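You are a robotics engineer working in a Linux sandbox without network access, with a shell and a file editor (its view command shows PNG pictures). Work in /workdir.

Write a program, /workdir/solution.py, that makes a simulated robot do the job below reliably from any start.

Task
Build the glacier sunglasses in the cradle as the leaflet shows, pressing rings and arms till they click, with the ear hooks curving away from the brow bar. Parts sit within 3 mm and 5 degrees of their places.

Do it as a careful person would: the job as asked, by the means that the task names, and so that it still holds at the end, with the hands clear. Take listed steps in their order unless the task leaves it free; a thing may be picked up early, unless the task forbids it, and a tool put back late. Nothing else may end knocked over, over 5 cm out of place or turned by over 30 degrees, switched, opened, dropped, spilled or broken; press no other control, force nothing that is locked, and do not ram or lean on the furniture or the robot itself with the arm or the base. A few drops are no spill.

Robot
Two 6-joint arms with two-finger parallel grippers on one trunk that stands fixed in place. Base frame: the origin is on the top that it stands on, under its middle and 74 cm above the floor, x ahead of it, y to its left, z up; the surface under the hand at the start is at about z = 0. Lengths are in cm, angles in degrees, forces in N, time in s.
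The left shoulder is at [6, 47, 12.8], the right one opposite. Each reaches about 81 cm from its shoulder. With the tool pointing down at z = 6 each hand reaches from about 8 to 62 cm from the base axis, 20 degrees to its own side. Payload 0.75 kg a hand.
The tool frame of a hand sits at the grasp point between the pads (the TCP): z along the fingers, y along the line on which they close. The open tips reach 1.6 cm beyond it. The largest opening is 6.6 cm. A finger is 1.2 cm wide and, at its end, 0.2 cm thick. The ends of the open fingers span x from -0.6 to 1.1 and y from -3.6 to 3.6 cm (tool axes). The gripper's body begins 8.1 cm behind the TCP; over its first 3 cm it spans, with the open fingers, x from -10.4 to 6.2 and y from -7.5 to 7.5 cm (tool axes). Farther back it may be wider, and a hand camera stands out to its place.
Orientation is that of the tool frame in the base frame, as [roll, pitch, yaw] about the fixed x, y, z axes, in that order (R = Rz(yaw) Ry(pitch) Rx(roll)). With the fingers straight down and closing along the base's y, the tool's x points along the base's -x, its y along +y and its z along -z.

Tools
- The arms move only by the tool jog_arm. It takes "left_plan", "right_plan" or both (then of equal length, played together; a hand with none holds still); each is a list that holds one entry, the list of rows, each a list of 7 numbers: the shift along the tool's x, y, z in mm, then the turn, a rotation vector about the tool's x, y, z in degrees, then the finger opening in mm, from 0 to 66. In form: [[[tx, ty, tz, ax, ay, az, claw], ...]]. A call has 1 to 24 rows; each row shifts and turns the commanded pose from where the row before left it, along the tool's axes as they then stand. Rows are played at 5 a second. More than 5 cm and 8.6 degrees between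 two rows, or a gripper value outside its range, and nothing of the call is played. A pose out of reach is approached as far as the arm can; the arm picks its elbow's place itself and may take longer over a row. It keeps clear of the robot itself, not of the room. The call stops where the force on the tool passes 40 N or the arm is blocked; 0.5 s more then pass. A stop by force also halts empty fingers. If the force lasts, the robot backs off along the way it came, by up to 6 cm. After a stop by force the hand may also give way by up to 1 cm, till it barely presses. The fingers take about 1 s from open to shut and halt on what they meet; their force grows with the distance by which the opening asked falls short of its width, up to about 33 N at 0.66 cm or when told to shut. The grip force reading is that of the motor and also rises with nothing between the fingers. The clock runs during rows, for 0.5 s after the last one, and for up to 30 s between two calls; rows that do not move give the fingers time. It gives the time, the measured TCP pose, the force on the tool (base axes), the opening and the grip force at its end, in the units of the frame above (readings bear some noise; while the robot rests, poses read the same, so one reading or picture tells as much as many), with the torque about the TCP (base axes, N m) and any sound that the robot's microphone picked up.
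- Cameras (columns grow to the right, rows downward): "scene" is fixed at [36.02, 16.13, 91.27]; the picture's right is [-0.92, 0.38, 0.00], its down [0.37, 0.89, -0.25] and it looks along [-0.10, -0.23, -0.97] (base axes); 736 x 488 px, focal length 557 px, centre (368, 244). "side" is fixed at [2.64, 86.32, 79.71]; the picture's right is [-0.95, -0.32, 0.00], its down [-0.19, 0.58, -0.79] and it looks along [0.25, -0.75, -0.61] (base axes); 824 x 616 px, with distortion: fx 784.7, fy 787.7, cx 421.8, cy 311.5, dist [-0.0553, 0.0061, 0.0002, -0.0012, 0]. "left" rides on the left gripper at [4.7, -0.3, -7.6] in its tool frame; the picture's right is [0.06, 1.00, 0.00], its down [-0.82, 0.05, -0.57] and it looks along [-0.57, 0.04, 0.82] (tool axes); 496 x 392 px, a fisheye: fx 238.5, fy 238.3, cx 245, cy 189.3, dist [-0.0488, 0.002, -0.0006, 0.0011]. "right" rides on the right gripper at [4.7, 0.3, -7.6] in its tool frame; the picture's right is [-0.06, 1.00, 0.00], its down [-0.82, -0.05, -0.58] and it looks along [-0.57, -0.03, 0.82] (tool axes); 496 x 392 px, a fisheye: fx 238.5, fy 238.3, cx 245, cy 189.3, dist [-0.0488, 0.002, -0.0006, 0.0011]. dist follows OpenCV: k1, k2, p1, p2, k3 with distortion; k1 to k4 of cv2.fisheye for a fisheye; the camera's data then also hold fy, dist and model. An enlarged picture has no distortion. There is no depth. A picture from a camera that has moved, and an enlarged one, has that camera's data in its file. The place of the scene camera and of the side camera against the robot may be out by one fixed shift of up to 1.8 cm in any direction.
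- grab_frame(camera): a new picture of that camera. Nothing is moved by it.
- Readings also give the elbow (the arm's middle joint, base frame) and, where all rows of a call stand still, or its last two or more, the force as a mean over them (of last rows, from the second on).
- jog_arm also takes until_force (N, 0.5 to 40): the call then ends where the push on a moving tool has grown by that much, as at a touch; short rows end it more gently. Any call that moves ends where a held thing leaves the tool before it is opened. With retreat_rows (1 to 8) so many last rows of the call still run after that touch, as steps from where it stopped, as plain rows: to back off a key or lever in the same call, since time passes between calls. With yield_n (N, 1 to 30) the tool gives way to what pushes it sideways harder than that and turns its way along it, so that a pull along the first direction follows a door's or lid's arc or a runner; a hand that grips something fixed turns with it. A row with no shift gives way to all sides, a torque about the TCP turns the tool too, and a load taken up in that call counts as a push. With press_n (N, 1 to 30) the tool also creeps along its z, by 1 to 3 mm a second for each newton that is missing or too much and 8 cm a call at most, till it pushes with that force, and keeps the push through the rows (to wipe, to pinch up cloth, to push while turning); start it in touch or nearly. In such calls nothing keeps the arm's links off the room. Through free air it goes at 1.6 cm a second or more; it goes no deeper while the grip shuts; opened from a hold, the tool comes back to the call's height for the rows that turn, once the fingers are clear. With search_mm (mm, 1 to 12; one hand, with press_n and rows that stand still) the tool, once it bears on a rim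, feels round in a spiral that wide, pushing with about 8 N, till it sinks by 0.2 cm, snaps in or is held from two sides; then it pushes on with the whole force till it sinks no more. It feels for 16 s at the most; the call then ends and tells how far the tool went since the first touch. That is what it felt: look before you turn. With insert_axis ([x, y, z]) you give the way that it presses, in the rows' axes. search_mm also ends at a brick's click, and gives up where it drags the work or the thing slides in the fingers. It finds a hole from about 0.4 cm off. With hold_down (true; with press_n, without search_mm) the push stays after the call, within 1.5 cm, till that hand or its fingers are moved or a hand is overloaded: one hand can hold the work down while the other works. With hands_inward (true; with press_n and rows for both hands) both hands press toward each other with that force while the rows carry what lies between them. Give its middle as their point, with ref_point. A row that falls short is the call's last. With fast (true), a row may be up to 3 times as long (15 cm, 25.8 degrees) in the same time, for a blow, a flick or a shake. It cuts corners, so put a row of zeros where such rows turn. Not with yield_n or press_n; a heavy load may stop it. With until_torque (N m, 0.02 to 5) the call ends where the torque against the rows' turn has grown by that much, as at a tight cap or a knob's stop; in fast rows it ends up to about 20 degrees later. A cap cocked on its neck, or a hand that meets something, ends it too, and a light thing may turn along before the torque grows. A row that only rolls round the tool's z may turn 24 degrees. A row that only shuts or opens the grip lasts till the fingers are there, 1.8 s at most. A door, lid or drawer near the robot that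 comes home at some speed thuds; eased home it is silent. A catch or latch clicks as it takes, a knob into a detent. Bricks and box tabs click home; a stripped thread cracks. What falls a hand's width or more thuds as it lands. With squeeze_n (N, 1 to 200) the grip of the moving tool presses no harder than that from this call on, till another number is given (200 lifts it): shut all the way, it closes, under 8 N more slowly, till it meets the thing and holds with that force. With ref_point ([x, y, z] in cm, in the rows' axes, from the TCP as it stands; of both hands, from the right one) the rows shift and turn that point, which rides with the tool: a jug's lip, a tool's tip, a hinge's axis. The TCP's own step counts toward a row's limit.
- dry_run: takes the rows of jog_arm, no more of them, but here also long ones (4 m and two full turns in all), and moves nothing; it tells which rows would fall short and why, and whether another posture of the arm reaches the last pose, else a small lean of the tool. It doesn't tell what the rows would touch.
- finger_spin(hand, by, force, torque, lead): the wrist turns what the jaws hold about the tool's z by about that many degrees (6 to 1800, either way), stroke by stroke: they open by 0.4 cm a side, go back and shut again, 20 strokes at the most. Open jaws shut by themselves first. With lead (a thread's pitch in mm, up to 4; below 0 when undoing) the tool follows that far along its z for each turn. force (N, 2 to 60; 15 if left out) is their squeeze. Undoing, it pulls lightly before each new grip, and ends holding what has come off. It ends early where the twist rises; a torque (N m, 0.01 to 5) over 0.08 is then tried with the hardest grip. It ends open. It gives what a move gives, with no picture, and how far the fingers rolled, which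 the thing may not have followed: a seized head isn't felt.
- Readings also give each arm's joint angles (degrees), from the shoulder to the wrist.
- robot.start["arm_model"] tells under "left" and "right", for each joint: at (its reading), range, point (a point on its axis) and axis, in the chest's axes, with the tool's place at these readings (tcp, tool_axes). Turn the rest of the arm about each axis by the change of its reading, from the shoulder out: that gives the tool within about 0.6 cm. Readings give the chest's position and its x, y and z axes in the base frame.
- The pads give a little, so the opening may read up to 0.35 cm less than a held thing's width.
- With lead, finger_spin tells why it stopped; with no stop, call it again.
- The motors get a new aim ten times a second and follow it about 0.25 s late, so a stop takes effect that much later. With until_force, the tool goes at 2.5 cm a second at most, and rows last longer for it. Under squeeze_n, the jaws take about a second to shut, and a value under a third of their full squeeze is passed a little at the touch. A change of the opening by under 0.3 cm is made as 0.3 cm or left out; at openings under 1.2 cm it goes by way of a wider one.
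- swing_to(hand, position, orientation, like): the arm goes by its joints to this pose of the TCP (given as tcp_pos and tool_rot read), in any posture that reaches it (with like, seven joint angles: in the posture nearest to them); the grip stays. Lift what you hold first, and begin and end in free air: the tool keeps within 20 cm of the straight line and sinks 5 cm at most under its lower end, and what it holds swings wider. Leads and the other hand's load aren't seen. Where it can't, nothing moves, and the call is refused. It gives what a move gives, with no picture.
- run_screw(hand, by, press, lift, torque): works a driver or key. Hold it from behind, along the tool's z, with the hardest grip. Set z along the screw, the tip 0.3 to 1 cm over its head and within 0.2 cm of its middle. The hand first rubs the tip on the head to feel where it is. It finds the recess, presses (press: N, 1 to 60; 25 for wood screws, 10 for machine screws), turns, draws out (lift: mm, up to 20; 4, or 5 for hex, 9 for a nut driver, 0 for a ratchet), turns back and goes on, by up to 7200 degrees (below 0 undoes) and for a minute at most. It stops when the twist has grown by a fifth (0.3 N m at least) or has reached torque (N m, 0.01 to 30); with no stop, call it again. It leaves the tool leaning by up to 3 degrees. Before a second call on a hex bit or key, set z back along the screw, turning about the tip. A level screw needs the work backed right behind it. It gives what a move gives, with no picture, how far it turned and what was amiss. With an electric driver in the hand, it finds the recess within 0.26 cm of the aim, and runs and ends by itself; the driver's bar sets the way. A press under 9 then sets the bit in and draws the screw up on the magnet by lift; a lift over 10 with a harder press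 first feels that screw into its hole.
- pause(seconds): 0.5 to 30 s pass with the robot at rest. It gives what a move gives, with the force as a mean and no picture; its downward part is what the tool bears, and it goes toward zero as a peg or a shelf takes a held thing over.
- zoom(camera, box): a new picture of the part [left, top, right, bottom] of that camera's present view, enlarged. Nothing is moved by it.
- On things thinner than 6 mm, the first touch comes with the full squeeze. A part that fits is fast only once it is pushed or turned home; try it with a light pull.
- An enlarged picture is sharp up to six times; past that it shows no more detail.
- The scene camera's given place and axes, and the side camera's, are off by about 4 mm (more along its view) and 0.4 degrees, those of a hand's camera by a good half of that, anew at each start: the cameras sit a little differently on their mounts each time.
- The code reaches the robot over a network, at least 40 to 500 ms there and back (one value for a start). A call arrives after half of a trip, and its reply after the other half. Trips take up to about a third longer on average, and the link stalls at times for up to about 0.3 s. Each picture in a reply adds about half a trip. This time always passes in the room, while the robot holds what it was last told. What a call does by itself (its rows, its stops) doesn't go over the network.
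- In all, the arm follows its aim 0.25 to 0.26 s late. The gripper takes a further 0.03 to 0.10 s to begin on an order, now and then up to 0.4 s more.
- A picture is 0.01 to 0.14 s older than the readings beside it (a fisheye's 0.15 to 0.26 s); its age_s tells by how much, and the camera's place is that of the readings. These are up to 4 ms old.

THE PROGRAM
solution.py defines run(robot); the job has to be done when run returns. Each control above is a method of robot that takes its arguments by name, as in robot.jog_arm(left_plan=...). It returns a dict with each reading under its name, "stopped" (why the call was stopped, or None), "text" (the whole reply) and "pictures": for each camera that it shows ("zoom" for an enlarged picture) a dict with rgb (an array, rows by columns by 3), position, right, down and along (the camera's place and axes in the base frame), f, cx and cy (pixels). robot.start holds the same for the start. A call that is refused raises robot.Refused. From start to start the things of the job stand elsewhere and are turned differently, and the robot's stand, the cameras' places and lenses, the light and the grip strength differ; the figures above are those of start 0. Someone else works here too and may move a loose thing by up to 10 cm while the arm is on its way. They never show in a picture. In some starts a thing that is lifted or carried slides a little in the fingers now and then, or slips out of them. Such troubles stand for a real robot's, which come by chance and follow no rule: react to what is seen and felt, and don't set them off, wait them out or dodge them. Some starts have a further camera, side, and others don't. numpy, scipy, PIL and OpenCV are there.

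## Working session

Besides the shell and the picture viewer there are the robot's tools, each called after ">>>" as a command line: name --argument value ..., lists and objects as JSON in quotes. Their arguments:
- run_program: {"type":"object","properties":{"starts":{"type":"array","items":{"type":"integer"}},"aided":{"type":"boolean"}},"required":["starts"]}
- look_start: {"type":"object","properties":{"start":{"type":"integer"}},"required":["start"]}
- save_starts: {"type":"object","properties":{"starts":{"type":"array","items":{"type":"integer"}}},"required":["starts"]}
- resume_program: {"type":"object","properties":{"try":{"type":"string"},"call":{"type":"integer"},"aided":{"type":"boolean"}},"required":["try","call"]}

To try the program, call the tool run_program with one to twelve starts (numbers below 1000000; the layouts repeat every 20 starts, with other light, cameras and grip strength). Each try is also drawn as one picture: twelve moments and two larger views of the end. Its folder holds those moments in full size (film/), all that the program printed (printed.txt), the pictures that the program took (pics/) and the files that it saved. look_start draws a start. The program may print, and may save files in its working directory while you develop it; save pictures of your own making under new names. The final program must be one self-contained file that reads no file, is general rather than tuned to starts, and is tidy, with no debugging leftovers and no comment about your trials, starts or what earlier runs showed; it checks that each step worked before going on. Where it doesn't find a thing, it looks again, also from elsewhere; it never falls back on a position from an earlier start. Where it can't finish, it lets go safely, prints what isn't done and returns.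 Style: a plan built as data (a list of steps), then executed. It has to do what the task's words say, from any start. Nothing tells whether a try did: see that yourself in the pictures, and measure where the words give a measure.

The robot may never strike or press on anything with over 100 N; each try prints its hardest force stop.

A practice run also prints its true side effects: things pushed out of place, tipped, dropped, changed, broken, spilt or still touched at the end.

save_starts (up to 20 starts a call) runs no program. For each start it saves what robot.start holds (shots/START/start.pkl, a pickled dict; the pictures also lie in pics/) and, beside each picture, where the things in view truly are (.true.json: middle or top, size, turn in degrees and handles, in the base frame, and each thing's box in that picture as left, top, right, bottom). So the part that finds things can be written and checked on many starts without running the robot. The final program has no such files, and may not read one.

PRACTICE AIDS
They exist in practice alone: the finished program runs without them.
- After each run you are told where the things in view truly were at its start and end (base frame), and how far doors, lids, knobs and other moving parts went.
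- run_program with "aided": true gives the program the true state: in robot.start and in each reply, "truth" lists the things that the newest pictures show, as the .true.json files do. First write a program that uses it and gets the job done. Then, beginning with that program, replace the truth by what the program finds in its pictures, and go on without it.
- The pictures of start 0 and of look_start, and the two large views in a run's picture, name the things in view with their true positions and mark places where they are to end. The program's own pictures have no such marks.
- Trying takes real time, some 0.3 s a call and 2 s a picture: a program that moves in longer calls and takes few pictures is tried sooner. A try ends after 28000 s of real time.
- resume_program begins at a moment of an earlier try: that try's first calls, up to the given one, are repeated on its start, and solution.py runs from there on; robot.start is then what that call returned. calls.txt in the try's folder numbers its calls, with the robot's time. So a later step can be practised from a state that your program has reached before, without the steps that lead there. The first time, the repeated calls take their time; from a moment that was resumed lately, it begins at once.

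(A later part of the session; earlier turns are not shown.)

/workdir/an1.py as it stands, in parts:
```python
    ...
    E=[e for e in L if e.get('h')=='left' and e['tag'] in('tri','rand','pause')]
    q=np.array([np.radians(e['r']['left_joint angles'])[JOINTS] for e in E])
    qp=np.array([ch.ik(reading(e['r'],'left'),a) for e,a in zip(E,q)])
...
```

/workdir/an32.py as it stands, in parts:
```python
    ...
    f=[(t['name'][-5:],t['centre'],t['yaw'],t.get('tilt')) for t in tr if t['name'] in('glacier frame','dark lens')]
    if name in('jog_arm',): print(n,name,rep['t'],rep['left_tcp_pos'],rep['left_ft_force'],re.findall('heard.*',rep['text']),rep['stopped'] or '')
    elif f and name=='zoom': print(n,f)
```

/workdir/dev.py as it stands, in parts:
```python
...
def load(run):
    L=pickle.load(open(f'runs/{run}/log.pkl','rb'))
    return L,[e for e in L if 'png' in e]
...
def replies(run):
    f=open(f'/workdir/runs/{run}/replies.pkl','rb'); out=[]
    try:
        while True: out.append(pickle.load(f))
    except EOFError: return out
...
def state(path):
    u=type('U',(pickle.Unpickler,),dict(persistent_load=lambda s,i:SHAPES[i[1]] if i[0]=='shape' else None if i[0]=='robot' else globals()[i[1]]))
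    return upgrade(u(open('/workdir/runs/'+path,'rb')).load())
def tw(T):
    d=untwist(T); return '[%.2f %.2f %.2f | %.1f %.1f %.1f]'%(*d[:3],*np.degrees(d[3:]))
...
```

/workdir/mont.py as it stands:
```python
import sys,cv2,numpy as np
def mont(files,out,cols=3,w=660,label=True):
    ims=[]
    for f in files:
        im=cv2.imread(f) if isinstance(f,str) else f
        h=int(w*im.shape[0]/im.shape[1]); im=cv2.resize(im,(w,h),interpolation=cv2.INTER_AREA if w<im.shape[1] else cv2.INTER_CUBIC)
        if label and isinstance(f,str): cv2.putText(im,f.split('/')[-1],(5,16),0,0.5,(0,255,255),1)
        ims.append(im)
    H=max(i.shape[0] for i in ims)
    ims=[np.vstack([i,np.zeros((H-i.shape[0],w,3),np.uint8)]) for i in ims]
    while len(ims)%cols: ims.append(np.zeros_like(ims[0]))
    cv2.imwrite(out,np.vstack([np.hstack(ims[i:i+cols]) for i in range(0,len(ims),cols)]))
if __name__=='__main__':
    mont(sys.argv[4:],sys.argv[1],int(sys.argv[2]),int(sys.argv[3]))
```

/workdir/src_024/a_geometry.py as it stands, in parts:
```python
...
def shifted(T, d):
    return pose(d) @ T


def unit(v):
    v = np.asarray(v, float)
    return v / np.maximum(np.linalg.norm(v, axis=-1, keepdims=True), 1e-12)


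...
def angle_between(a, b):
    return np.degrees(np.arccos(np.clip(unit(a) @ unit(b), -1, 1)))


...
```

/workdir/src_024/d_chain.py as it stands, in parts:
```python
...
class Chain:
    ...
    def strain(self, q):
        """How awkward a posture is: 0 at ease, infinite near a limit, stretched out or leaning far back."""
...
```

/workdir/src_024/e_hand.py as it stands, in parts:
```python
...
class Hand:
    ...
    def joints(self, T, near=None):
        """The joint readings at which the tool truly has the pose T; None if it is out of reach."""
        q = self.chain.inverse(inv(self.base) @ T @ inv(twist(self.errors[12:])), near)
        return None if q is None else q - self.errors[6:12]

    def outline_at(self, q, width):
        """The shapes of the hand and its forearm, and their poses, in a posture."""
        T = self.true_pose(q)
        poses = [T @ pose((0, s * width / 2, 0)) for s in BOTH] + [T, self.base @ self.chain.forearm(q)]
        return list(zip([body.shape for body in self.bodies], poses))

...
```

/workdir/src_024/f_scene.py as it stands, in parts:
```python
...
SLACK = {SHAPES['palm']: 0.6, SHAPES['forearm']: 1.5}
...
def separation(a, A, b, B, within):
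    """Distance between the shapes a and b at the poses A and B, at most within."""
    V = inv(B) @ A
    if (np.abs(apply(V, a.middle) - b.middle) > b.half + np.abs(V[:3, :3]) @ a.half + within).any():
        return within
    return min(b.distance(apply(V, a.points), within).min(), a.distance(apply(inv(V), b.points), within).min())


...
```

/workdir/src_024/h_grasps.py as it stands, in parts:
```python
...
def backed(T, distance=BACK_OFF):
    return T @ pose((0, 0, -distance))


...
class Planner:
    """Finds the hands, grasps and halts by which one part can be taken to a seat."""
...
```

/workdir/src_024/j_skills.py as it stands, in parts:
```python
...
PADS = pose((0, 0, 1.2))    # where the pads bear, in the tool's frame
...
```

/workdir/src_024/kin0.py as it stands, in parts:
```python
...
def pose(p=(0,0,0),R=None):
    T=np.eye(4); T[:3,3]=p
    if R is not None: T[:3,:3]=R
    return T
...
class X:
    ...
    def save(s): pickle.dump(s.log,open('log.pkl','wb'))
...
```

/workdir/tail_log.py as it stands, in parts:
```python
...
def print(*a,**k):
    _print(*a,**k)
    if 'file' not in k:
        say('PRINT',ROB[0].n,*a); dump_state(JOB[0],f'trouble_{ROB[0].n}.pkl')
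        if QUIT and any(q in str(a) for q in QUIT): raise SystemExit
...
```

```bash
cd /workdir && cat src/d_*.py src/e_*.py; sed -n 1,100p src/b_*.py
```

```text
# ---------------------------------------------------------------------------
# Kinematics of one arm
# ---------------------------------------------------------------------------

JOINTS = [0, 1, 3, 4, 5, 6]    # waist, shoulder, elbow, forearm roll, wrist pitch, wrist roll


class Chain:
    """Joint angles (radians) to the tool's pose in the base frame, and back."""

    def __init__(self, start, side):
        model, chest = start['arm_model'][side], np.array(start['chest position'])
        self.zero = np.radians(model['at'])[JOINTS]
        self.limits = np.radians(model['range'])[JOINTS]
        self.points = np.array(model['point'])[JOINTS] + chest
        self.axes = unit(np.array(model['axis'])[JOINTS])
        self.tool = pose(np.array(model['tcp']) + chest, nearest_rotation(np.array(model['tool_axes']).T))
        self.wrist = apply(inv(self.tool), self.points[4])
        self.span = sum(np.linalg.norm(self.points[a] - self.points[b]) for a, b in ((1, 2), (2, 4)))

    def links(self, q):
        """How far each link has moved from where the model gives it."""
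        T, moved = pose(), []
        for point, axis, angle in zip(self.points, self.axes, q - self.zero):
            R = rot(axis * angle)
            T = T @ pose(point - R @ point, R)
            moved.append(T)
        return np.array(moved)

    def forward(self, q):
        return self.links(q)[-1] @ self.tool

    def jacobian(self, q):
        """The tool's pose, and its shift and turn (base axes) for each joint."""
        links = self.links(q)
        T = links[-1] @ self.tool
        axes = np.einsum('nij,nj->ni', links[:, :3, :3], self.axes)
        points = np.einsum('nij,nj->ni', links[:, :3, :3], self.points) + links[:, :3, 3]
        return T, np.hstack([np.cross(axes, T[:3, 3] - points), axes]).T

    def forearm(self, q):
        """A frame at the wrist whose z points away from the elbow."""
        link = self.links(q)[2]
        along, across = unit(self.points[4] - self.points[2]), self.axes[2]
        return link @ pose(self.points[4], np.column_stack([across, np.cross(along, across), along]))

    def guess(self, T):
        """Joint angles with the elbow up and the wrist bent down, as they would be if the axes met exactly."""
        shoulder, elbow, wrist = self.points[[1, 2, 4]]
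        upper, fore, reach = elbow - shoulder, wrist - elbow, apply(T, self.wrist) - shoulder
        cosine = (reach @ reach - upper @ upper - fore @ fore) / np.sqrt(4 * (upper @ upper) * (fore @ fore))
        change, R = np.zeros(6), np.eye(3)
        change[2] = np.arccos(np.clip(cosine, -1, 1)) - swing(self.axes[2], upper, fore)
        bent = upper + rot(change[2] * self.axes[2]) @ fore
        across, along = self.tool[:3, 0], self.tool[:3, 2]
        for k, rest, goal in ((0, wrist - shoulder, reach), (1, bent, reach), (2, None, None),
                              (3, along, T[:3, 2]), (4, along, T[:3, 2]), (5, across, T[:3, 0])):
            if rest is not None:
                change[k] = swing(self.axes[k], rest, R.T @ goal)
            R = R @ rot(change[k] * self.axes[k])
        return (self.zero + change + np.pi) % (2 * np.pi) - np.pi

    def inverse(self, T, near=None):
        """The joint angles for a pose; None if there are none."""
        if np.linalg.norm(apply(T, self.wrist) - self.points[1]) > self.span - 0.1:
            return None
        q = self.guess(T) if near is None else near.copy()
        for _ in range(30):
            F, J = self.jacobian(q)
            miss = np.r_[T[:3, 3] - F[:3, 3], rotvec(T[:3, :3] @ F[:3, :3].T)]
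            step = np.linalg.solve(J.T @ J + 1e-6 * np.eye(6), J.T @ miss)
            q += step * 0.5 / max(0.5, np.abs(step).max())
            if np.abs(step).max() < 3e-4:
                return q
        return None

    def strain(self, q):
        """How awkward a posture is: 0 at ease, infinite near a limit, stretched out or leaning far back."""
        if q is None:
            return np.inf
        room = np.degrees(np.minimum(q - self.limits[:, 0], self.limits[:, 1] - q))
        _, shoulder, elbow, roll, pitch, _ = np.degrees(q)
        if room.min() < 7 or shoulder < -42 or elbow < 21 or pitch < 14 or abs(roll) > 135:
            return np.inf
        return (max(0, 45 - elbow) / 10) ** 2 + (max(0, 35 - pitch) / 15) ** 2 + (roll / 110) ** 2
# ---------------------------------------------------------------------------
# One hand: its commands, its readings, its camera and where it truly is
# ---------------------------------------------------------------------------

WIDEST = 6.6

# Spreads of what parts a hand from its readings: the base's pose in the world, an offset
# in each joint, and a rest in the tool's frame that fades as the posture changes.
MOUNT_SPREAD = np.r_[1.5, 1.5, 0.15, np.radians([0.2, 0.2, 1.5])]
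OFFSET_SPREAD = np.radians([1.0, 1.0, 1.0, 2.5, 2.5, 2.5])
REST_SPREAD = np.r_[np.full(3, 0.12), np.radians(np.full(3, 0.5))]
REST_FADES = np.radians(60)


class Trouble(Exception):
    """Something did not go as it should; the step may be tried again."""


def read_pose(reply, side):
    angles = reply[side + '_tool_rot']
    return pose(reply[side + '_tcp_pos'], Rotation.from_euler('xyz', angles, degrees=True).as_matrix())


def camera_pose(picture):
    axes = np.column_stack([picture['right'], picture['down'], picture['along']])
    return pose(picture['position'], nearest_rotation(axes))


class Hand:
    def __init__(self, robot, side):
        self.robot, self.side = robot, side
        self.chain = Chain(robot.start, side)
        self.aim = read_pose(robot.start, side)
        self.q = np.radians(robot.start[side + '_joint angles'])[JOINTS]
        self.opening = self.width = WIDEST
        self.clicks = 0
        self.poised = False
        self.held, self.held_width = None, 0.0
        self.anchor(pose())
        self.tool = Body('tool')
        self.camera = Body('camera', None, inv(self.aim) @ camera_pose(robot.start['pictures'][side]), self.tool)
        self.first_shot = Shot(robot.start['pictures'][side], self.camera)
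        self.partner = None
        self.fingers = [Body(name, SHAPES[name], parent=self.tool, matched=False) for name in ('finger+', 'finger-')]
        self.palm = Body('palm', SHAPES['palm'], parent=self.tool, matched=False)
        self.forearm = Body('forearm', SHAPES['forearm'], matched=False)
        self.bodies = self.fingers + [self.palm, self.forearm]
        self.absorb(robot.start)

    @property
    def base(self):
        return self.mount @ twist(self.errors[:6])

    @property
    def bereft(self):
        """Whether the fingers have closed past the width of what they should hold."""
        return self.held is not None and self.width < max(self.held_width - 0.25, 0.12)

    def true_pose(self, q, errors=None):
        e = self.errors if errors is None else errors
        return self.mount @ twist(e[:6]) @ self.chain.forward(q + e[6:12]) @ twist(e[12:])

    def joints(self, T, near=None):
        """The joint readings at which the tool truly has the pose T; None if it is out of reach."""
        q = self.chain.inverse(inv(self.base) @ T @ inv(twist(self.errors[12:])), near)
        return None if q is None else q - self.errors[6:12]

    def outline_at(self, q, width):
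        """The shapes of the hand and its forearm, and their poses, in a posture."""
        T = self.true_pose(q)
        poses = [T @ pose((0, s * width / 2, 0)) for s in BOTH] + [T, self.base @ self.chain.forearm(q)]
        return list(zip([body.shape for body in self.bodies], poses))

    def absorb(self, reply):
        """Take in new readings. The joint angles are coarse, and are refined by the tool's pose."""
        self.width, self.force = reply[self.side + '_grip_width'], np.array(reply[self.side + '_ft_force'])
        self.push = self.force[2]
        coarse = np.radians(reply[self.side + '_joint angles'])[JOINTS]
        q = self.chain.inverse(read_pose(reply, self.side), coarse)
        q = coarse if q is None else q
        keep = np.r_[np.ones(12), np.full(6, np.exp(-np.linalg.norm(q - self.q) / REST_FADES))]
        self.errors = self.errors * keep
        self.doubt = self.doubt * np.outer(keep, keep)
        self.doubt[12:, 12:] += np.diag(REST_SPREAD ** 2 * (1.005 - keep[12:] ** 2))
        self.q = q
        self.tool.local = self.true_pose(q)
        self.forearm.local = self.base @ self.chain.forearm(q)
        for finger, s in zip(self.fingers, BOTH):
            finger.local = pose((0, s * self.width / 2, 0))

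    def take_in(self, reply):
        for hand in (self, self.partner):
            hand.absorb(reply)
            hand.clicks += len(re.findall(r'heard: .*(?:snap|click)', reply['text']))

    def anchor(self, board):
        """Start afresh from a rough pose of the board in the base frame."""
        self.mount = inv(board)
        self.errors = np.zeros(18)
        self.doubt = np.diag(np.r_[MOUNT_SPREAD, OFFSET_SPREAD, 2 * REST_SPREAD] ** 2)

    def sensitivity(self):
        back = inv(self.true_pose(self.q))
        return np.column_stack([untwist(back @ self.true_pose(self.q, self.errors + 1e-4 * e)) * 1e4
                                for e in np.eye(18)])

    def expect(self):
        """Set the tool's pose and doubt to what the readings tell."""
        H = self.sensitivity()
        self.tool.local, self.tool.doubt = self.true_pose(self.q), H @ self.doubt @ H.T

    def learn(self):
        """Correct the errors by the pose and doubt that the pictures gave the tool."""
        H = self.sensitivity()
        before = H @ self.doubt @ H.T
        gain = self.doubt @ H.T @ np.linalg.inv(before)
        for _ in range(4):
            self.errors = self.errors + gain @ untwist(inv(self.true_pose(self.q)) @ self.tool.T)
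        self.doubt = self.doubt - gain @ (before - self.tool.doubt) @ gain.T

    def shot(self, focus=None, radius=None):
        """A whole picture, or an enlarged one of what lies within radius of the point focus."""
        if focus is None:
            picture = self.robot.grab_frame(camera=self.side)['pictures'][self.side]
        else:
            whole = self.first_shot
            half = whole.f[0] * np.arctan2(radius, np.linalg.norm(focus - self.camera.T[:3, 3]))
            half = np.clip(half, 42, 150)
            u, v = np.clip(whole.pixels(np.asarray(focus)), half, whole.size - half)
            box_ = [int(u - half), int(v - half), int(u + half), int(v + half)]
            picture = self.robot.zoom(camera=self.side, box=box_)['pictures']['zoom']
        return Shot(picture, self.camera)

    def play(self, aims, opening=None, **options):
        """Send the aims (base frame) as rows. Gives the reason for a stop, or None."""
        self.poised = False
        if opening is not None:
            self.opening = float(np.clip(opening, 0, WIDEST))
        aims = [T for A, B in zip([self.aim] + aims, aims) for T in line(A, B, 3.3)]
        for first in range(0, len(aims), 24):
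            rows, aim = [], self.aim
            for T in aims[first:first + 24]:
                d = untwist(inv(aim) @ T)
                shift, angles = (10 * d[:3]).round(1), np.degrees(d[3:]).round(2)
                rows.append([*shift.tolist(), *angles.tolist(), 10 * self.opening])
                aim = aim @ twist(np.r_[shift / 10, np.radians(angles)])
            reply = self.robot.jog_arm(**{self.side + '_plan': [rows]}, **options)
            self.aim = aim
            self.take_in(reply)
            if reply['stopped']:
                self.aim = read_pose(reply, self.side)
                return reply['stopped']
        return None

    def correction(self, T, point=(0, 0, 0), share=1.0):
        """The aim, changed by what the tool lacks to have the pose T; point is given in its frame."""
        q = self.joints(T, self.q)
        if q is None:
            raise Trouble('a pose is out of reach')
        now, goal = self.chain.forward(self.q), self.chain.forward(q)
        R = rot(share * rotvec(goal[:3, :3] @ now[:3, :3].T)) @ self.aim[:3, :3]
        at = apply(self.aim, point) + share * (apply(goal, point) - apply(now, point))
        return pose(at - R @ np.asarray(point, float), R)
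# ---------------------------------------------------------------------------
# What the things look like. The world's frame is fixed to the board, under the cradle's middle,
# with x toward the brow bar's side; each part's frame is upright when it is built in.
# ---------------------------------------------------------------------------

COLOURS = {'room': (140, 134, 120), 'table': (146, 136, 118), 'wood': (150, 115, 72), 'mat': (188, 182, 164),
           'steel': (75, 73, 68), 'yellow': (158, 122, 20), 'glass': (12, 11, 9), 'grey': (54, 50, 45),
           'brown': (58, 30, 12), 'red': (105, 24, 15), 'finger': (25, 23, 20), 'paper': (170, 160, 143),
           'chrome': (75, 73, 68)}
SHADE = {'steel': 0.35, 'chrome': 0.35, 'mat': 0.15, 'glass': 0.4, 'room': 0.4, 'paper': 0.2, 'table': 0.25}
MATERIALS = list(COLOURS)
BOTH = (1, -1)

BOARD_TOP, MAT_TOP = 0.6, 2.6
RIM_Y, RIM_TOP, LIP_TOP = 3.6, 0.6, 0.2
SOCKET_X, SOCKET_Y, SOCKET_TOP = 0.8, 7.05, 1.2
ARM_LENGTH, TENON, HOOK_DEPTH = 11.5, 0.78, 1.88
FINGERTIP = 1.6


def board_shape():
    return Shape(
        of('wood', box(0, BOARD_TOP, 20, 54, at=(2.5, 0)),
           *[box(BOARD_TOP, 3.1, 2.0, 1.6, 0.1, (9.7, 3 * s)) for s in BOTH],
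           *[disc(BOARD_TOP, 1.6, 2.2, (-2, y), 20) for y in (-13.5, -22.5)],
           *[box(BOARD_TOP, 1.4, 0.8, 0.6, at=(9.1, y)) for y in (-20, -24.5)],
           *[box(BOARD_TOP, 1.9, 0.8, 0.35, at=(8.5, y)) for y in (-10, -15)],
           *[box(BOARD_TOP, 1.5, 6.6, 0.7, at=(8.5, y)) for y in (13, 20)])
        + of('steel', *[disc(BOARD_TOP, 1.8, 1.4, (-2, y), 20) for y in (12.5, 21.5)]), grain=0.3)


def cradle_shape():
    block = np.vstack([section(BOARD_TOP, 9, 18, 0.2), section(2.3, 9, 18, 0.2),
                       section(2.44, 8.88, 17.88, 0.14), section(2.5, 8.6, 17.6)])
    pins = [np.vstack([disc(MAT_TOP, 2.95, 0.3, at, 12), circle(3.2, 0.15, at, 12)])
            for at in itertools.product((2.45, -2.45), (5.52, -5.52))]
    return Shape(of('mat', box(2.5, MAT_TOP, 8, 17)) + of('chrome', block) + of('steel', *pins), grain=0.3)


def frame_shape():
    pieces = [box(0, 0.5, 0.66, 2.2, at=(0.74, 0)), box(0, 0.33, 0.28, 4.4, at=(2.31, 0))]
    for s in BOTH:
        pieces += tube(LIP_TOP, RIM_TOP - 0.04, 2.35, 2.75, (0, s * RIM_Y))
        pieces += tube(0, LIP_TOP, 2.08, 2.74, (0, s * RIM_Y))
        pieces += [box(0, SOCKET_TOP, 1.5, 1.0, 0.19, (SOCKET_X, s * SOCKET_Y)),
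                   box(0.1, 0.6, 0.8, 0.5, at=(SOCKET_X, s * 6.35))]
    return Shape(of('yellow', *pieces))


def arm_shape():
    blade = np.vstack([box(TENON, 8.59, 0.89, 0.4, 0.08), section(9.37, 0.43, 0.23, 0.06)])
    tip = np.vstack([box(9.37, ARM_LENGTH - 0.15, 0.4, 0.2, 0.04), section(ARM_LENGTH, 0.22, 0.08)])
    return Shape(of('yellow', blade) + of('steel', tip, box(0, TENON, 0.6, 0.3, 0.04)))


def shield_shape():
    wings = [(s * x, y, z) for s in BOTH for y in (0.11, -0.11) for x, z in ((2.25, 0), (1.97, 1.15), (0.7, 2.8))]
    return Shape(of('brown', box(0, 3.0, 1.39, 0.9, 0.17), wings))


def hook_shape():
    bend = [circle(0, 0.33 - 0.1 * a / 90, n=10) @ turn(Y, -a).T + (-2.19, 0, 1.98) + 2.19 * turn(Y, -a) @ X
            for a in range(0, 91, 15)]
    return Shape(of('red', box(0, 2.14, 0.86, 0.65, 0.17), *map(np.vstack, zip(bend, bend[1:]))))


def finger_shape(side):
    """A finger in the tool's frame, with its pad at y = 0."""
    wedge = [(x, y, FINGERTIP) for x in (-0.45, 0.6) for y in (0, 0.15)]
    wedge += [(1.72, 0.52, -3.9), (1.72, 2.38, -3.9)] + [(x, y, -5.8) for x in (-2.82, 1.6) for y in (0.69, 2.54)]
    knuckle = [(x, y, z) for y in (0.6, 2.56)
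               for x, z in ((1.6, -3.9), (2.35, -4.45), (2.6, -5.1), (2.4, -5.7), (1.8, -6.15), (0, -5))]
    root = box(-8.1, -5.7, 4.7, 1.9, at=(-0.48, 1.62))
    return Shape(of('finger', *[np.array(p) * (1, side, 1) for p in (wedge, knuckle, root)]), grain=0.3)


def palm_shape():
    """The gripper's body with its rail, its cameras and the wrist."""
    return Shape(of('finger', box(-11.2, -8.1, 5.6, 15, at=(-0.4, 0)), box(-10.5, -7.5, 4, 2.8, at=(4.3, 0)),
                    box(-13.5, -8.1, 5.5, 5, at=(-8.2, 0)), box(-14, -10.5, 7, 4, at=(-4.5, 0)),
                    box(-23, -11, 6.5, 7.5)), grain=0.8)


SHAPES = {
    'board': board_shape(), 'cradle': cradle_shape(), 'frame': frame_shape(), 'arm': arm_shape(),
    'shield': shield_shape(), 'hook': hook_shape(), 'lens': Shape(of('glass', disc(0, 0.2, 2.25, n=48))),
    'ring': Shape(of('grey', *tube(0.33, 0.5, 2.05, 2.64), *tube(0, 0.33, 2.07, 2.28))),
    'table': Shape(of('table', box(-2, 0, 80, 150)), grain=50),
    'leaflet': Shape(of('paper', np.r_[section(0, 20, 56, at=(26.3, 0)), section(27, 1, 56, at=(35, 0))]), grain=3),
    'finger+': finger_shape(1), 'finger-': finger_shape(-1), 'palm': palm_shape(),
    'forearm': Shape(of('finger', box(-33, 0, 6, 6)), grain=2),
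}

UPRIGHT, FLAT, OVERTURNED = np.eye(3), turn(X, 90), turn(X, 180)
# The ways in which each part can come to rest, the usual one first.
RESTS = {'frame': [UPRIGHT, OVERTURNED], 'lens': [UPRIGHT], 'ring': [UPRIGHT, OVERTURNED],
         'arm': [UPRIGHT, FLAT, turn(Y, 90)], 'shield': [UPRIGHT, FLAT, OVERTURNED], 'hook': [UPRIGHT, FLAT, FLAT.T]}
# The board's stands for parts: where a part sits on each, and how far it has to be lifted off.
STANDS = {'lens': [((-2, y, 1.8), 0.0) for y in (12.5, 21.5)], 'ring': [((-2, y, 1.6), 0.4) for y in (-13.5, -22.5)],
          'arm': [((9.7, y, BOARD_TOP), 2.5) for y in (3, -3)], 'hook': [((9.12, y, 1.45), 1.0) for y in (-20, -24.5)]}
```

```bash
cd /workdir && cat > an45.py <<'EOF'
from dev import *
R=replies('024_start111')
for n in (565,566,567,576,577,585,586,594,595,596):
    name,kw,r=R[n]
    if name=='jog_arm': print(n,list(kw)[0],len(list(kw.values())[0][0]),r['left_joint angles'],r['left_tcp_pos'],r['left_tool_rot'],r['left_elbow'],r['left_ft_force'],r['stopped'])
print(R[567][2]['text'][:900])
job=state('024_start111/trouble_567.pkl'); h=job.scene.hands[0]; s,T=job.goal; print(s,tw(T),np.degrees(h.joints(T)))
print(np.degrees(h.chain.limits).T, h.chain.points)
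# distribution of postures used in all runs
import glob,os
Q=[]
for run in sorted(glob.glob('runs/02[134]_start*')):
    try: RR=replies(os.path.basename(run))
    except Exception as e: continue
    for k,x in enumerate(RR[1:]):
        r=x[2]
        if x[0]=='jog_arm':
            for s in ('left','right'):
                if s+'_plan' in x[1]: Q.append([s=='left',*r[s+'_joint angles'],*r[s+'_elbow']])
            if r['stopped'] and 'block' in r['stopped']: print(run,k+1,r['stopped'][:110],r['left_joint angles'],r['right_joint angles'])
Q=np.array(Q); np.save('/tmp/Q.npy',Q)
for s in (1,0): print(np.percentile(Q[Q[:,0]==s][:,1:8],[0,0.1,1,50,99,99.9,100],axis=0).round(0))
EOF
python an45.py
```

```text
566 left_plan 3 [41.3, -23.6, 0.0, 112.5, 2.4, 82.8, 11.6] [25.23, 28.97, 23.54] [-175.9, 7.7, 150.7] [1.1, 51.29, 42.7] [0.9, -0.2, -7.1] None
567 left_plan 24 [100.1, 34.9, 0.0, 49.1, -45.9, 104.8, 95.4] [11.2, -2.92, 23.23] [179.4, 45.9, -176.2] [2.11, 25.3, 34.0] [-2.2, -16.7, 6.6] stopped in row 24 (left hand): the arm was blocked (forearm on the robot's body); the commanded pose is now the measured one
576 left_plan 3 [40.6, -23.8, 0.0, 112.6, 3.6, 83.5, 9.7] [24.97, 29.12, 23.49] [-175.1, 7.0, 149.7] [0.98, 51.31, 42.68] [1.2, -0.1, -6.4] None
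577 left_plan 24 [100.7, 34.4, 0.0, 49.0, -45.9, 104.8, 96.3] [10.65, -2.87, 23.68] [-179.0, 45.8, -174.9] [1.88, 25.51, 34.22] [-2.6, -13.5, 5.4] stopped in row 24 (left hand): the arm was blocked (forearm on the robot's body); the commanded pose is now the measured one
585 left_plan 3 [40.1, -22.9, 0.0, 112.0, 3.9, 83.7, 9.2] [25.23, 29.0, 23.46] [-175.0, 6.5, 149.6] [1.28, 51.0, 42.81] [0.0, -0.6, -6.7] None
586 left_plan 24 [100.5, 34.7, 0.0, 48.5, -45.5, 105.0, 95.7] [10.7, -2.92, 23.56] [-179.6, 45.4, -175.5] [2.01, 25.42, 34.09] [-0.7, -9.4, 3.4] stopped in row 24 (left hand): the arm was blocked (forearm on the robot's body); the commanded pose is now the measured one
594 left_plan 3 [40.4, -22.9, 0.0, 111.9, 3.5, 83.3, 10.2] [25.41, 28.94, 23.49] [-175.2, 6.9, 150.3] [1.31, 50.99, 42.79] [-0.4, 0.2, -7.1] None
595 left_plan 22 [92.9, 31.1, 0.0, 55.6, -45.9, 96.0, 93.1] [17.81, -2.93, 23.23] [-178.0, 45.9, -175.0] [5.0, 26.42, 35.39] [0.7, 17.1, -5.5] None
596 left_plan 6 [92.9, 32.3, 0.0, 65.8, -46.1, 88.0, 103.0] [17.89, -3.17, 17.0] [-176.0, 46.2, -172.4] [4.9, 25.99, 35.0] [0.2, -2.9, 3.8] None
t: 946.9
left_tcp_pos: [11.2, -2.92, 23.23]
left_tool_rot: [179.4, 45.9, -176.2]
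left_ft_force: [-2.2, -16.7, 6.6]
left_moment: [0.21, -0.06, 0.18]
left_grip_width: 6.6
left_grip_force: 0.1
left_joint angles: [100.1, 34.9, 0.0, 49.1, -45.9, 104.8, 95.4]
left_elbow: [2.11, 25.3, 34.0]
right_tcp_pos: [32.71, -4.16, 8.13]
right_tool_rot: [-179.5, -0.9, 78.8]
right_ft_force: [-5.3, -8.2, -2.0]
right_moment: [0.29, -0.13, 0.02]
right_grip_width: 5.22
right_grip_force: 12.2
right_joint angles: [57.7, 32.3, 0.0, 71.0, 0.8, 76.0, 158.7]
right_elbow: [17.2, -29.22, 35.01]
left joints allow a turn about the tool's z of: [170.0, -80.0]
the left forearm leant on something, up to 25 N
chest position: [0.0, -0.01, 12.8]
chest axes: [[1.0, 0.0, 0.0], [0.0, 1.0, 0.0], [0.0, 0.0, 1.0]]
stops so far: 1
stopped in row 24 (left hand): the arm was blocked (forearm on the robot's body); the commanded pose is 
left [-15.34 -3.67 16.40 | 0.0 130.0 0.0] [ 92.521  33.21   66.639 -46.285  87.612 103.561]
[[-175. -104.    2. -175. -105. -175.]
 [ 175.   70.  178.  175.  126.  175.]] [[ 6.   46.99  8.  ]
 [ 6.   46.99 12.8 ]
 [13.07 38.46 41.31]
 [25.39 23.59 46.53]
 [31.55 16.16 49.14]
 [31.45 16.26 38.66]]
runs/023_start62 1497 stopped in row 17 (right hand): the arm was blocked (upper arm on something outside); the commanded pose is no [41.8, -21.7, 0.0, 115.4, 0.7, 79.5, 13.8] [52.9, -61.2, 0.0, 148.9, 4.9, 85.5, -70.8]
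runs/024_start111 567 stopped in row 24 (left hand): the arm was blocked (forearm on the robot's body); the commanded pose is now th [100.1, 34.9, 0.0, 49.1, -45.9, 104.8, 95.4] [57.7, 32.3, 0.0, 71.0, 0.8, 76.0, 158.7]
runs/024_start111 577 stopped in row 24 (left hand): the arm was blocked (forearm on the robot's body); the commanded pose is now th [100.7, 34.4, 0.0, 49.0, -45.9, 104.8, 96.3] [57.7, 32.1, 0.0, 72.4, 1.0, 74.4, 158.6]
runs/024_start111 586 stopped in row 24 (left hand): the arm was blocked (forearm on the robot's body); the commanded pose is now th [100.5, 34.7, 0.0, 48.5, -45.5, 105.0, 95.7] [57.7, 32.1, 0.0, 72.5, 0.9, 74.3, 158.6]
[[   6.  -32.    0.   15.  -63.   24. -165.]
 [  14.  -31.    0.   27.  -58.   29. -164.]
 [  25.  -29.    0.   40.  -51.   37. -152.]
 [  56.   25.    0.   83.   -0.   72.   17.]
 [  88.   52.    0.  123.   53.  108.  165.]
 [ 102.   60.    0.  129.  124.  118.  168.]
 [ 104.   60.    0.  140.  131.  120.  168.]]
[[ -57.  -61.    0.   24. -126.   19. -169.]
 [ -12.  -36.    0.   29. -115.   22. -168.]
 [  13.  -26.    0.   40.  -57.   32. -162.]
 [  57.   27.    0.   74.   -0.   74.    2.]
 [  94.   51.    0.  127.   55.  108.  156.]
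 [ 104.   53.    0.  145.   58.  119.  165.]
 [ 112.   55.    0.  149.  114.  119.  166.]]
```

```bash
cd /workdir && cat > an46.py <<'EOF'
from dev import *
for path in ('024_start109/state_942.pkl','021_start49/state_945.pkl'):
    job=state(path); sc=job.scene
    part=[p for p in sc.stock if p.name=='shield' and p is not job.parts['left shield']][0]
    print(path,tw(part.T))
    P=Planner(sc,part)
    for hand,g in P.holds:
        T=part.T@g.pose
        if T[2,2]<-0.45:
            q=hand.joints(T); qs=[q]
            if not np.isfinite(hand.chain.strain(q)): continue
            qs+=[hand.joints(o,q) for o in (backed(T),shifted(T,2*Z))]
            st=[hand.chain.strain(q) for q in qs]
            if not np.isfinite(st).all(): print(hand.side,'down %.0f'%angle_between(T[:3,2],-Z),np.round(st,1)); continue
            rooms=[]
            for q,w in zip(qs,(g.opening,g.wide,g.opening)):
                o=hand.outline_at(q,w)
                d={b.name+str(k):min(separation(s,A,b.shape,b.T,3)-SLACK.get(s,0) for s,A in o) for k,b in enumerate(sc.fixtures+sc.parts) if b is not part}
                m=min(d,key=d.get); rooms.append('%s %.2f'%(m,d[m]))
            print(hand.side,'z%.1f'%(g.pose@PADS)[2,3],'dir',T[:3,2].round(2),'x',T[:3,0].round(1),np.round(st,1),rooms)
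EOF
python an46.py
```

```text
024_start109/state_942.pkl [8.18 -7.24 0.65 | -0.6 -0.0 8.5]
left z2.1 dir [ 0.26  0.03 -0.97] x [-1.  -0.1 -0.3] [0.9 1.6 1.7] ['arm9 -1.20', 'arm9 -1.08', 'arm9 -1.08']
left z2.2 dir [ 0.47  0.06 -0.88] x [-0.9 -0.1 -0.5] [0.1 0.1 0.1] ['arm9 -2.29', 'arm9 -1.69', 'arm9 -1.16']
left z2.2 dir [ 0.64  0.09 -0.77] x [-0.8 -0.1 -0.6] [0.1 0.1 0.1] ['arm9 -2.14', 'arm9 -1.59', 'arm9 -2.12']
left z2.2 dir [ 0.78  0.11 -0.62] x [-0.6 -0.1 -0.8] [0.3 0.2 0.3] ['arm9 -2.14', 'arm9 -0.11', 'arm9 -2.13']
left z2.1 dir [ 0.34  0.04 -0.94] x [0.9 0.1 0.3] [0.  0.1 0.2] ['arm9 -1.68', 'arm9 -1.20', 'arm9 -0.64']
left z2.1 dir [ 0.64  0.09 -0.77] x [0.8 0.1 0.6] [0.1 0.1 0.1] ['arm9 -2.12', 'arm9 -1.29', 'arm9 -2.12']
left z2.6 dir [ 0.26  0.03 -0.97] x [-1.  -0.1 -0.3] [1.  1.8 1.9] ['arm9 -1.20', 'arm9 -1.05', 'arm9 -1.06']
left z2.6 dir [ 0.47  0.06 -0.88] x [-0.9 -0.1 -0.5] [0.1 0.1 0.1] ['arm9 -1.82', 'arm9 -1.22', 'arm9 -1.10']
left z2.6 dir [ 0.64  0.09 -0.77] x [-0.8 -0.1 -0.6] [0.1 0.1 0.1] ['arm9 -2.12', 'arm9 -1.15', 'arm9 -2.12']
left z2.6 dir [ 0.78  0.11 -0.62] x [-0.6 -0.1 -0.8] [0.3 0.2 0.2] ['arm9 -2.13', 'arm9 0.00', 'arm9 -1.97']
left z2.6 dir [ 0.34  0.04 -0.94] x [0.9 0.1 0.3] [0.  0.1 0.2] ['arm9 -1.68', 'arm9 -0.91', 'arm9 -0.46']
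left z2.5 dir [ 0.64  0.09 -0.77] x [0.8 0.1 0.6] [0.1 0.1 0.1] ['arm9 -2.12', 'arm9 -1.15', 'arm9 -2.12']
left z0.9 dir [ 0.12 -0.81 -0.58] x [ 0.1 -0.6  0.8] [0.8 0.7 0.7] ['cradle3 -1.86', 'cradle3 -1.19', 'cradle3 -1.77']
right z2.1 dir [ 0.   -0.01 -1.  ] x [-1.  -0.1  0. ] [0.  0.4 0.1] ['arm9 -0.11', 'arm9 0.15', 'arm9 0.15']
right z2.1 dir [ 0.26  0.03 -0.97] x [-1.  -0.1 -0.3] [0. 0. 0.] ['arm9 -1.20', 'arm9 -1.08', 'arm9 -1.08']
right z2.2 dir [ 0.47  0.06 -0.88] x [-0.9 -0.1 -0.5] [0.1 0.1 0.1] ['arm9 -2.29', 'arm9 -1.69', 'arm9 -1.16']
right z2.2 dir [ 0.64  0.09 -0.77] x [-0.8 -0.1 -0.6] [0.2 0.2 0.2] ['arm9 -2.14', 'arm9 -1.59', 'arm9 -2.12']
right z2.2 dir [ 0.78  0.11 -0.62] x [-0.6 -0.1 -0.8] [0.4 0.4 0.4] ['arm9 -2.14', 'arm9 -0.11', 'arm9 -2.13']
right z2.1 dir [ 0.   -0.01 -1.  ] x [ 1.   0.1 -0. ] [0.  0.3 0.1] ['arm9 -2.15', 'arm9 0.37', 'arm9 -1.13']
right z2.1 dir [ 0.34  0.04 -0.94] x [0.9 0.1 0.3] [0. 0. 0.] ['arm9 -1.68', 'arm9 -1.20', 'arm9 -0.64']
right z2.1 dir [ 0.64  0.09 -0.77] x [0.8 0.1 0.6] [0.2 0.2 0.2] ['arm9 -2.12', 'arm9 -1.29', 'arm9 -2.12']
right z2.6 dir [ 0.   -0.01 -1.  ] x [-1.  -0.1  0. ] [0.  0.6 0.2] ['arm9 -0.11', 'arm9 0.27', 'arm9 0.15']
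right z2.6 dir [ 0.26  0.03 -0.97] x [-1.  -0.1 -0.3] [0. 0. 0.] ['arm9 -1.20', 'arm9 -1.05', 'arm9 -1.06']
right z2.6 dir [ 0.47  0.06 -0.88] x [-0.9 -0.1 -0.5] [0.1 0.1 0.1] ['arm9 -1.82', 'arm9 -1.22', 'arm9 -1.10']
right z2.6 dir [ 0.64  0.09 -0.77] x [-0.8 -0.1 -0.6] [0.2 0.2 0.2] ['arm9 -2.12', 'arm9 -1.15', 'arm9 -2.12']
right z2.6 dir [ 0.78  0.11 -0.62] x [-0.6 -0.1 -0.8] [0.4 0.4 0.4] ['arm9 -2.13', 'arm9 0.00', 'arm9 -1.97']
right z2.6 dir [ 0.   -0.01 -1.  ] x [ 1.   0.1 -0. ] [0.  0.5 0.2] ['arm9 -2.15', 'arm9 0.87', 'arm9 -0.63']
right z2.6 dir [ 0.34  0.04 -0.94] x [0.9 0.1 0.3] [0. 0. 0.] ['arm9 -1.68', 'arm9 -0.91', 'arm9 -0.46']
right z2.5 dir [ 0.64  0.09 -0.77] x [0.8 0.1 0.6] [0.2 0.2 0.2] ['arm9 -2.12', 'arm9 -1.15', 'arm9 -2.12']
right z0.9 dir [-0.12  0.79 -0.6 ] x [-0.1  0.6  0.8] [0.4 0.4 0.4] ['hook11 -1.93', 'hook11 -1.87', 'hook11 -1.85']
021_start49/state_945.pkl [8.23 -7.22 0.62 | 0.1 -1.1 -171.9]
left z2.1 dir [ 0.34  0.04 -0.94] x [0.9 0.1 0.3] [0.2 0.3 0.4] ['arm8 -1.79', 'arm8 -1.06', 'arm8 -0.74']
left z2.1 dir [ 0.64  0.08 -0.77] x [0.8 0.1 0.6] [0.1 0.1 0.1] ['arm8 -2.18', 'arm8 -1.41', 'arm8 -2.15']
left z2.1 dir [ 0.26  0.02 -0.97] x [-1.  -0.1 -0.3] [1.  1.8 1.9] ['arm8 -1.32', 'arm8 -1.19', 'arm8 -1.19']
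left z2.2 dir [ 0.47  0.05 -0.88] x [-0.9 -0.1 -0.5] [0.1 0.1 0.1] ['arm8 -2.42', 'arm8 -1.80', 'arm8 -1.28']
left z2.2 dir [ 0.64  0.08 -0.77] x [-0.8 -0.1 -0.6] [0.1 0.1 0.1] ['arm8 -2.29', 'arm8 -1.75', 'arm8 -2.11']
left z2.2 dir [ 0.78  0.1  -0.62] x [-0.6 -0.1 -0.8] [0.3 0.2 0.2] ['arm8 -2.11', 'arm8 -0.28', 'arm8 -2.12']
left z2.6 dir [ 0.34  0.04 -0.94] x [0.9 0.1 0.3] [0.2 0.3 0.5] ['arm8 -1.79', 'arm8 -0.94', 'arm8 -0.29']
left z2.5 dir [ 0.64  0.08 -0.77] x [0.8 0.1 0.6] [0.1 0.1 0.1] ['arm8 -2.14', 'arm8 -1.31', 'arm8 -2.12']
left z2.6 dir [ 0.26  0.02 -0.97] x [-1.  -0.1 -0.3] [1.1 2.  2.2] ['arm8 -1.32', 'arm8 -1.16', 'arm8 -1.17']
left z2.6 dir [ 0.47  0.05 -0.88] x [-0.9 -0.1 -0.5] [0.1 0.1 0.1] ['arm8 -1.94', 'arm8 -1.34', 'arm8 -1.21']
left z2.6 dir [ 0.64  0.08 -0.77] x [-0.8 -0.1 -0.6] [0.1 0.1 0.1] ['arm8 -2.14', 'arm8 -1.31', 'arm8 -2.12']
left z2.6 dir [ 0.78  0.1  -0.62] x [-0.6 -0.1 -0.8] [0.3 0.2 0.2] ['arm8 -2.13', 'arm8 -0.12', 'arm8 -2.13']
left z0.9 dir [ 0.11 -0.81 -0.58] x [ 0.1 -0.6  0.8] [0.8 0.7 0.7] ['cradle3 -1.73', 'cradle3 -1.20', 'cradle3 -1.69']
right z2.1 dir [ 0.   -0.01 -1.  ] x [ 1.   0.1 -0. ] [0.  0.4 0.1] ['arm8 -2.26', 'arm8 0.33', 'arm8 -1.17']
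right z2.1 dir [ 0.34  0.04 -0.94] x [0.9 0.1 0.3] [0. 0. 0.] ['arm8 -1.79', 'arm8 -1.06', 'arm8 -0.74']
right z2.1 dir [ 0.64  0.08 -0.77] x [0.8 0.1 0.6] [0.2 0.2 0.2] ['arm8 -2.18', 'arm8 -1.41', 'arm8 -2.15']
right z2.1 dir [ 0.   -0.01 -1.  ] x [-1.  -0.1  0. ] [0.  0.5 0.2] ['arm8 0.08', 'arm8 0.34', 'arm8 0.34']
right z2.1 dir [ 0.26  0.02 -0.97] x [-1.  -0.1 -0.3] [0. 0. 0.] ['arm8 -1.32', 'arm8 -1.19', 'arm8 -1.19']
right z2.2 dir [ 0.47  0.05 -0.88] x [-0.9 -0.1 -0.5] [0.1 0.1 0.1] ['arm8 -2.42', 'arm8 -1.80', 'arm8 -1.28']
right z2.2 dir [ 0.64  0.08 -0.77] x [-0.8 -0.1 -0.6] [0.2 0.2 0.2] ['arm8 -2.29', 'arm8 -1.75', 'arm8 -2.11']
right z2.2 dir [ 0.78  0.1  -0.62] x [-0.6 -0.1 -0.8] [0.4 0.4 0.4] ['arm8 -2.11', 'arm8 -0.28', 'arm8 -2.12']
right z2.6 dir [ 0.   -0.01 -1.  ] x [ 1.   0.1 -0. ] [0.  0.6 0.2] ['arm8 -2.26', 'arm8 0.83', 'arm8 -0.67']
right z2.6 dir [ 0.34  0.04 -0.94] x [0.9 0.1 0.3] [0. 0. 0.] ['arm8 -1.79', 'arm8 -0.94', 'arm8 -0.29']
right z2.5 dir [ 0.64  0.08 -0.77] x [0.8 0.1 0.6] [0.2 0.2 0.2] ['arm8 -2.14', 'arm8 -1.31', 'arm8 -2.12']
right z2.6 dir [ 0.   -0.01 -1.  ] x [-1.  -0.1  0. ] [0.  0.7 0.3] ['arm8 0.08', 'arm8 0.38', 'arm8 0.34']
right z2.6 dir [ 0.26  0.02 -0.97] x [-1.  -0.1 -0.3] [0. 0. 0.] ['arm8 -1.32', 'arm8 -1.16', 'arm8 -1.17']
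right z2.6 dir [ 0.47  0.05 -0.88] x [-0.9 -0.1 -0.5] [0.1 0.1 0.1] ['arm8 -1.94', 'arm8 -1.34', 'arm8 -1.21']
right z2.6 dir [ 0.64  0.08 -0.77] x [-0.8 -0.1 -0.6] [0.2 0.2 0.2] ['arm8 -2.14', 'arm8 -1.31', 'arm8 -2.12']
right z2.6 dir [ 0.78  0.1  -0.62] x [-0.6 -0.1 -0.8] [0.4 0.4 0.4] ['arm8 -2.13', 'arm8 -0.12', 'arm8 -2.13']
right z0.9 dir [-0.11  0.79 -0.6 ] x [-0.1  0.6  0.8] [0.4 0.4 0.4] ['hook10 -1.93', 'hook10 -1.96', 'hook10 -1.86']
```

View /workdir/start0/pics/000_side.png

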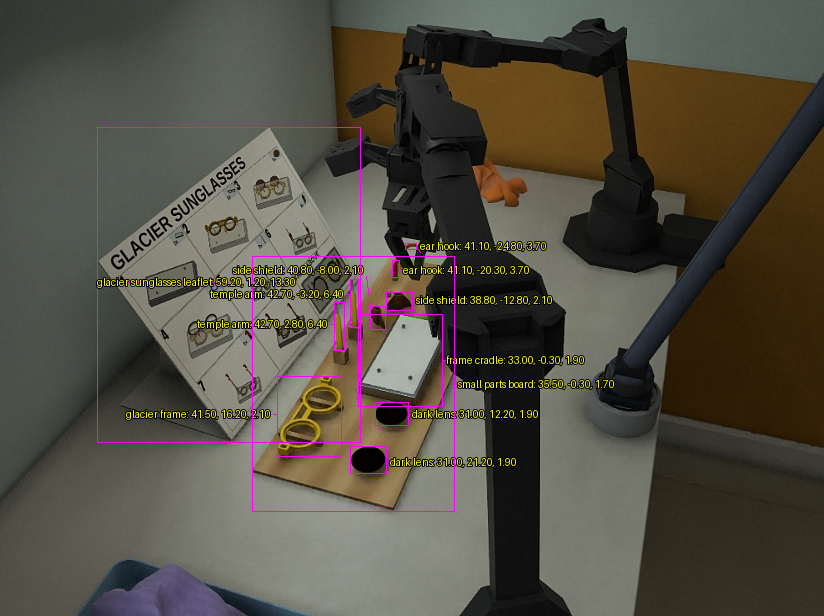

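View /workdir/start0/pics/000_scene.png

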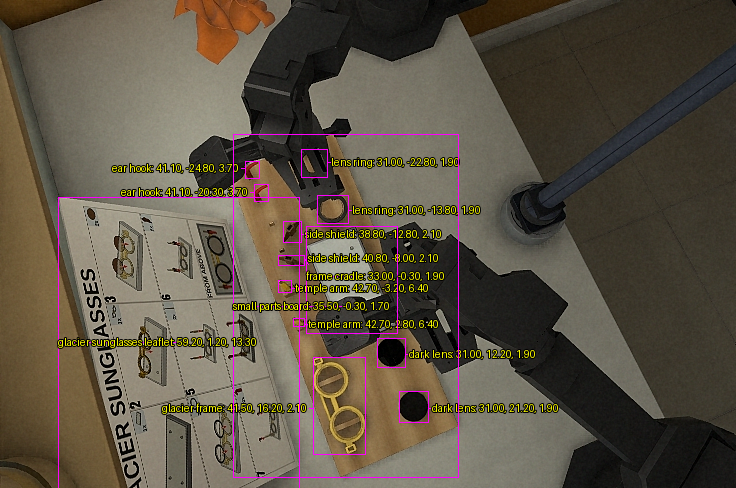

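```bash
cd /workdir && cat > an47.py <<'EOF'
from dev import *
import json
def cam(n):
    j=json.load(open(f'start0/pics/000_{n}.json')); return j
def ray(j,u,v): return unit(np.array(j['right'])*(u-j['cx'])/j['f']+np.array(j['down'])*(v-j['cy'])/j['f']+np.array(j['along']))
S,D=cam('scene'),cam('side')
def proj(j,P):
    d=P-np.array(j['position']); z=d@j['along']; return np.array([j['cx']+j['f']*d@j['right']/z,j['cy']+j['f']*d@j['down']/z])
import cv2
ims=[]
for j,n in((S,'scene'),(D,'side')):
    im=cv2.imread(f'start0/pics/000_{n}.png'); im=np.clip(im*1.6,0,255).astype(np.uint8)
    for z,r in [(0,5),(4,5),(10,3.5),(12,2),(20,2),(30,2),(40,2),(50,2)]:
        P=np.array([proj(j,np.array([r*np.cos(a),r*np.sin(a),z])) for a in np.linspace(0,6.28,24)])
        cv2.polylines(im,[P.astype(np.int32)],True,(0,255,0),1)
    ims.append(im[:488,-400:])
cv2.imwrite('pics/m1.png',cv2.resize(np.hstack(ims),None,fx=1.5,fy=1.5))
EOF
python an47.py
```

```text
(no output)
```

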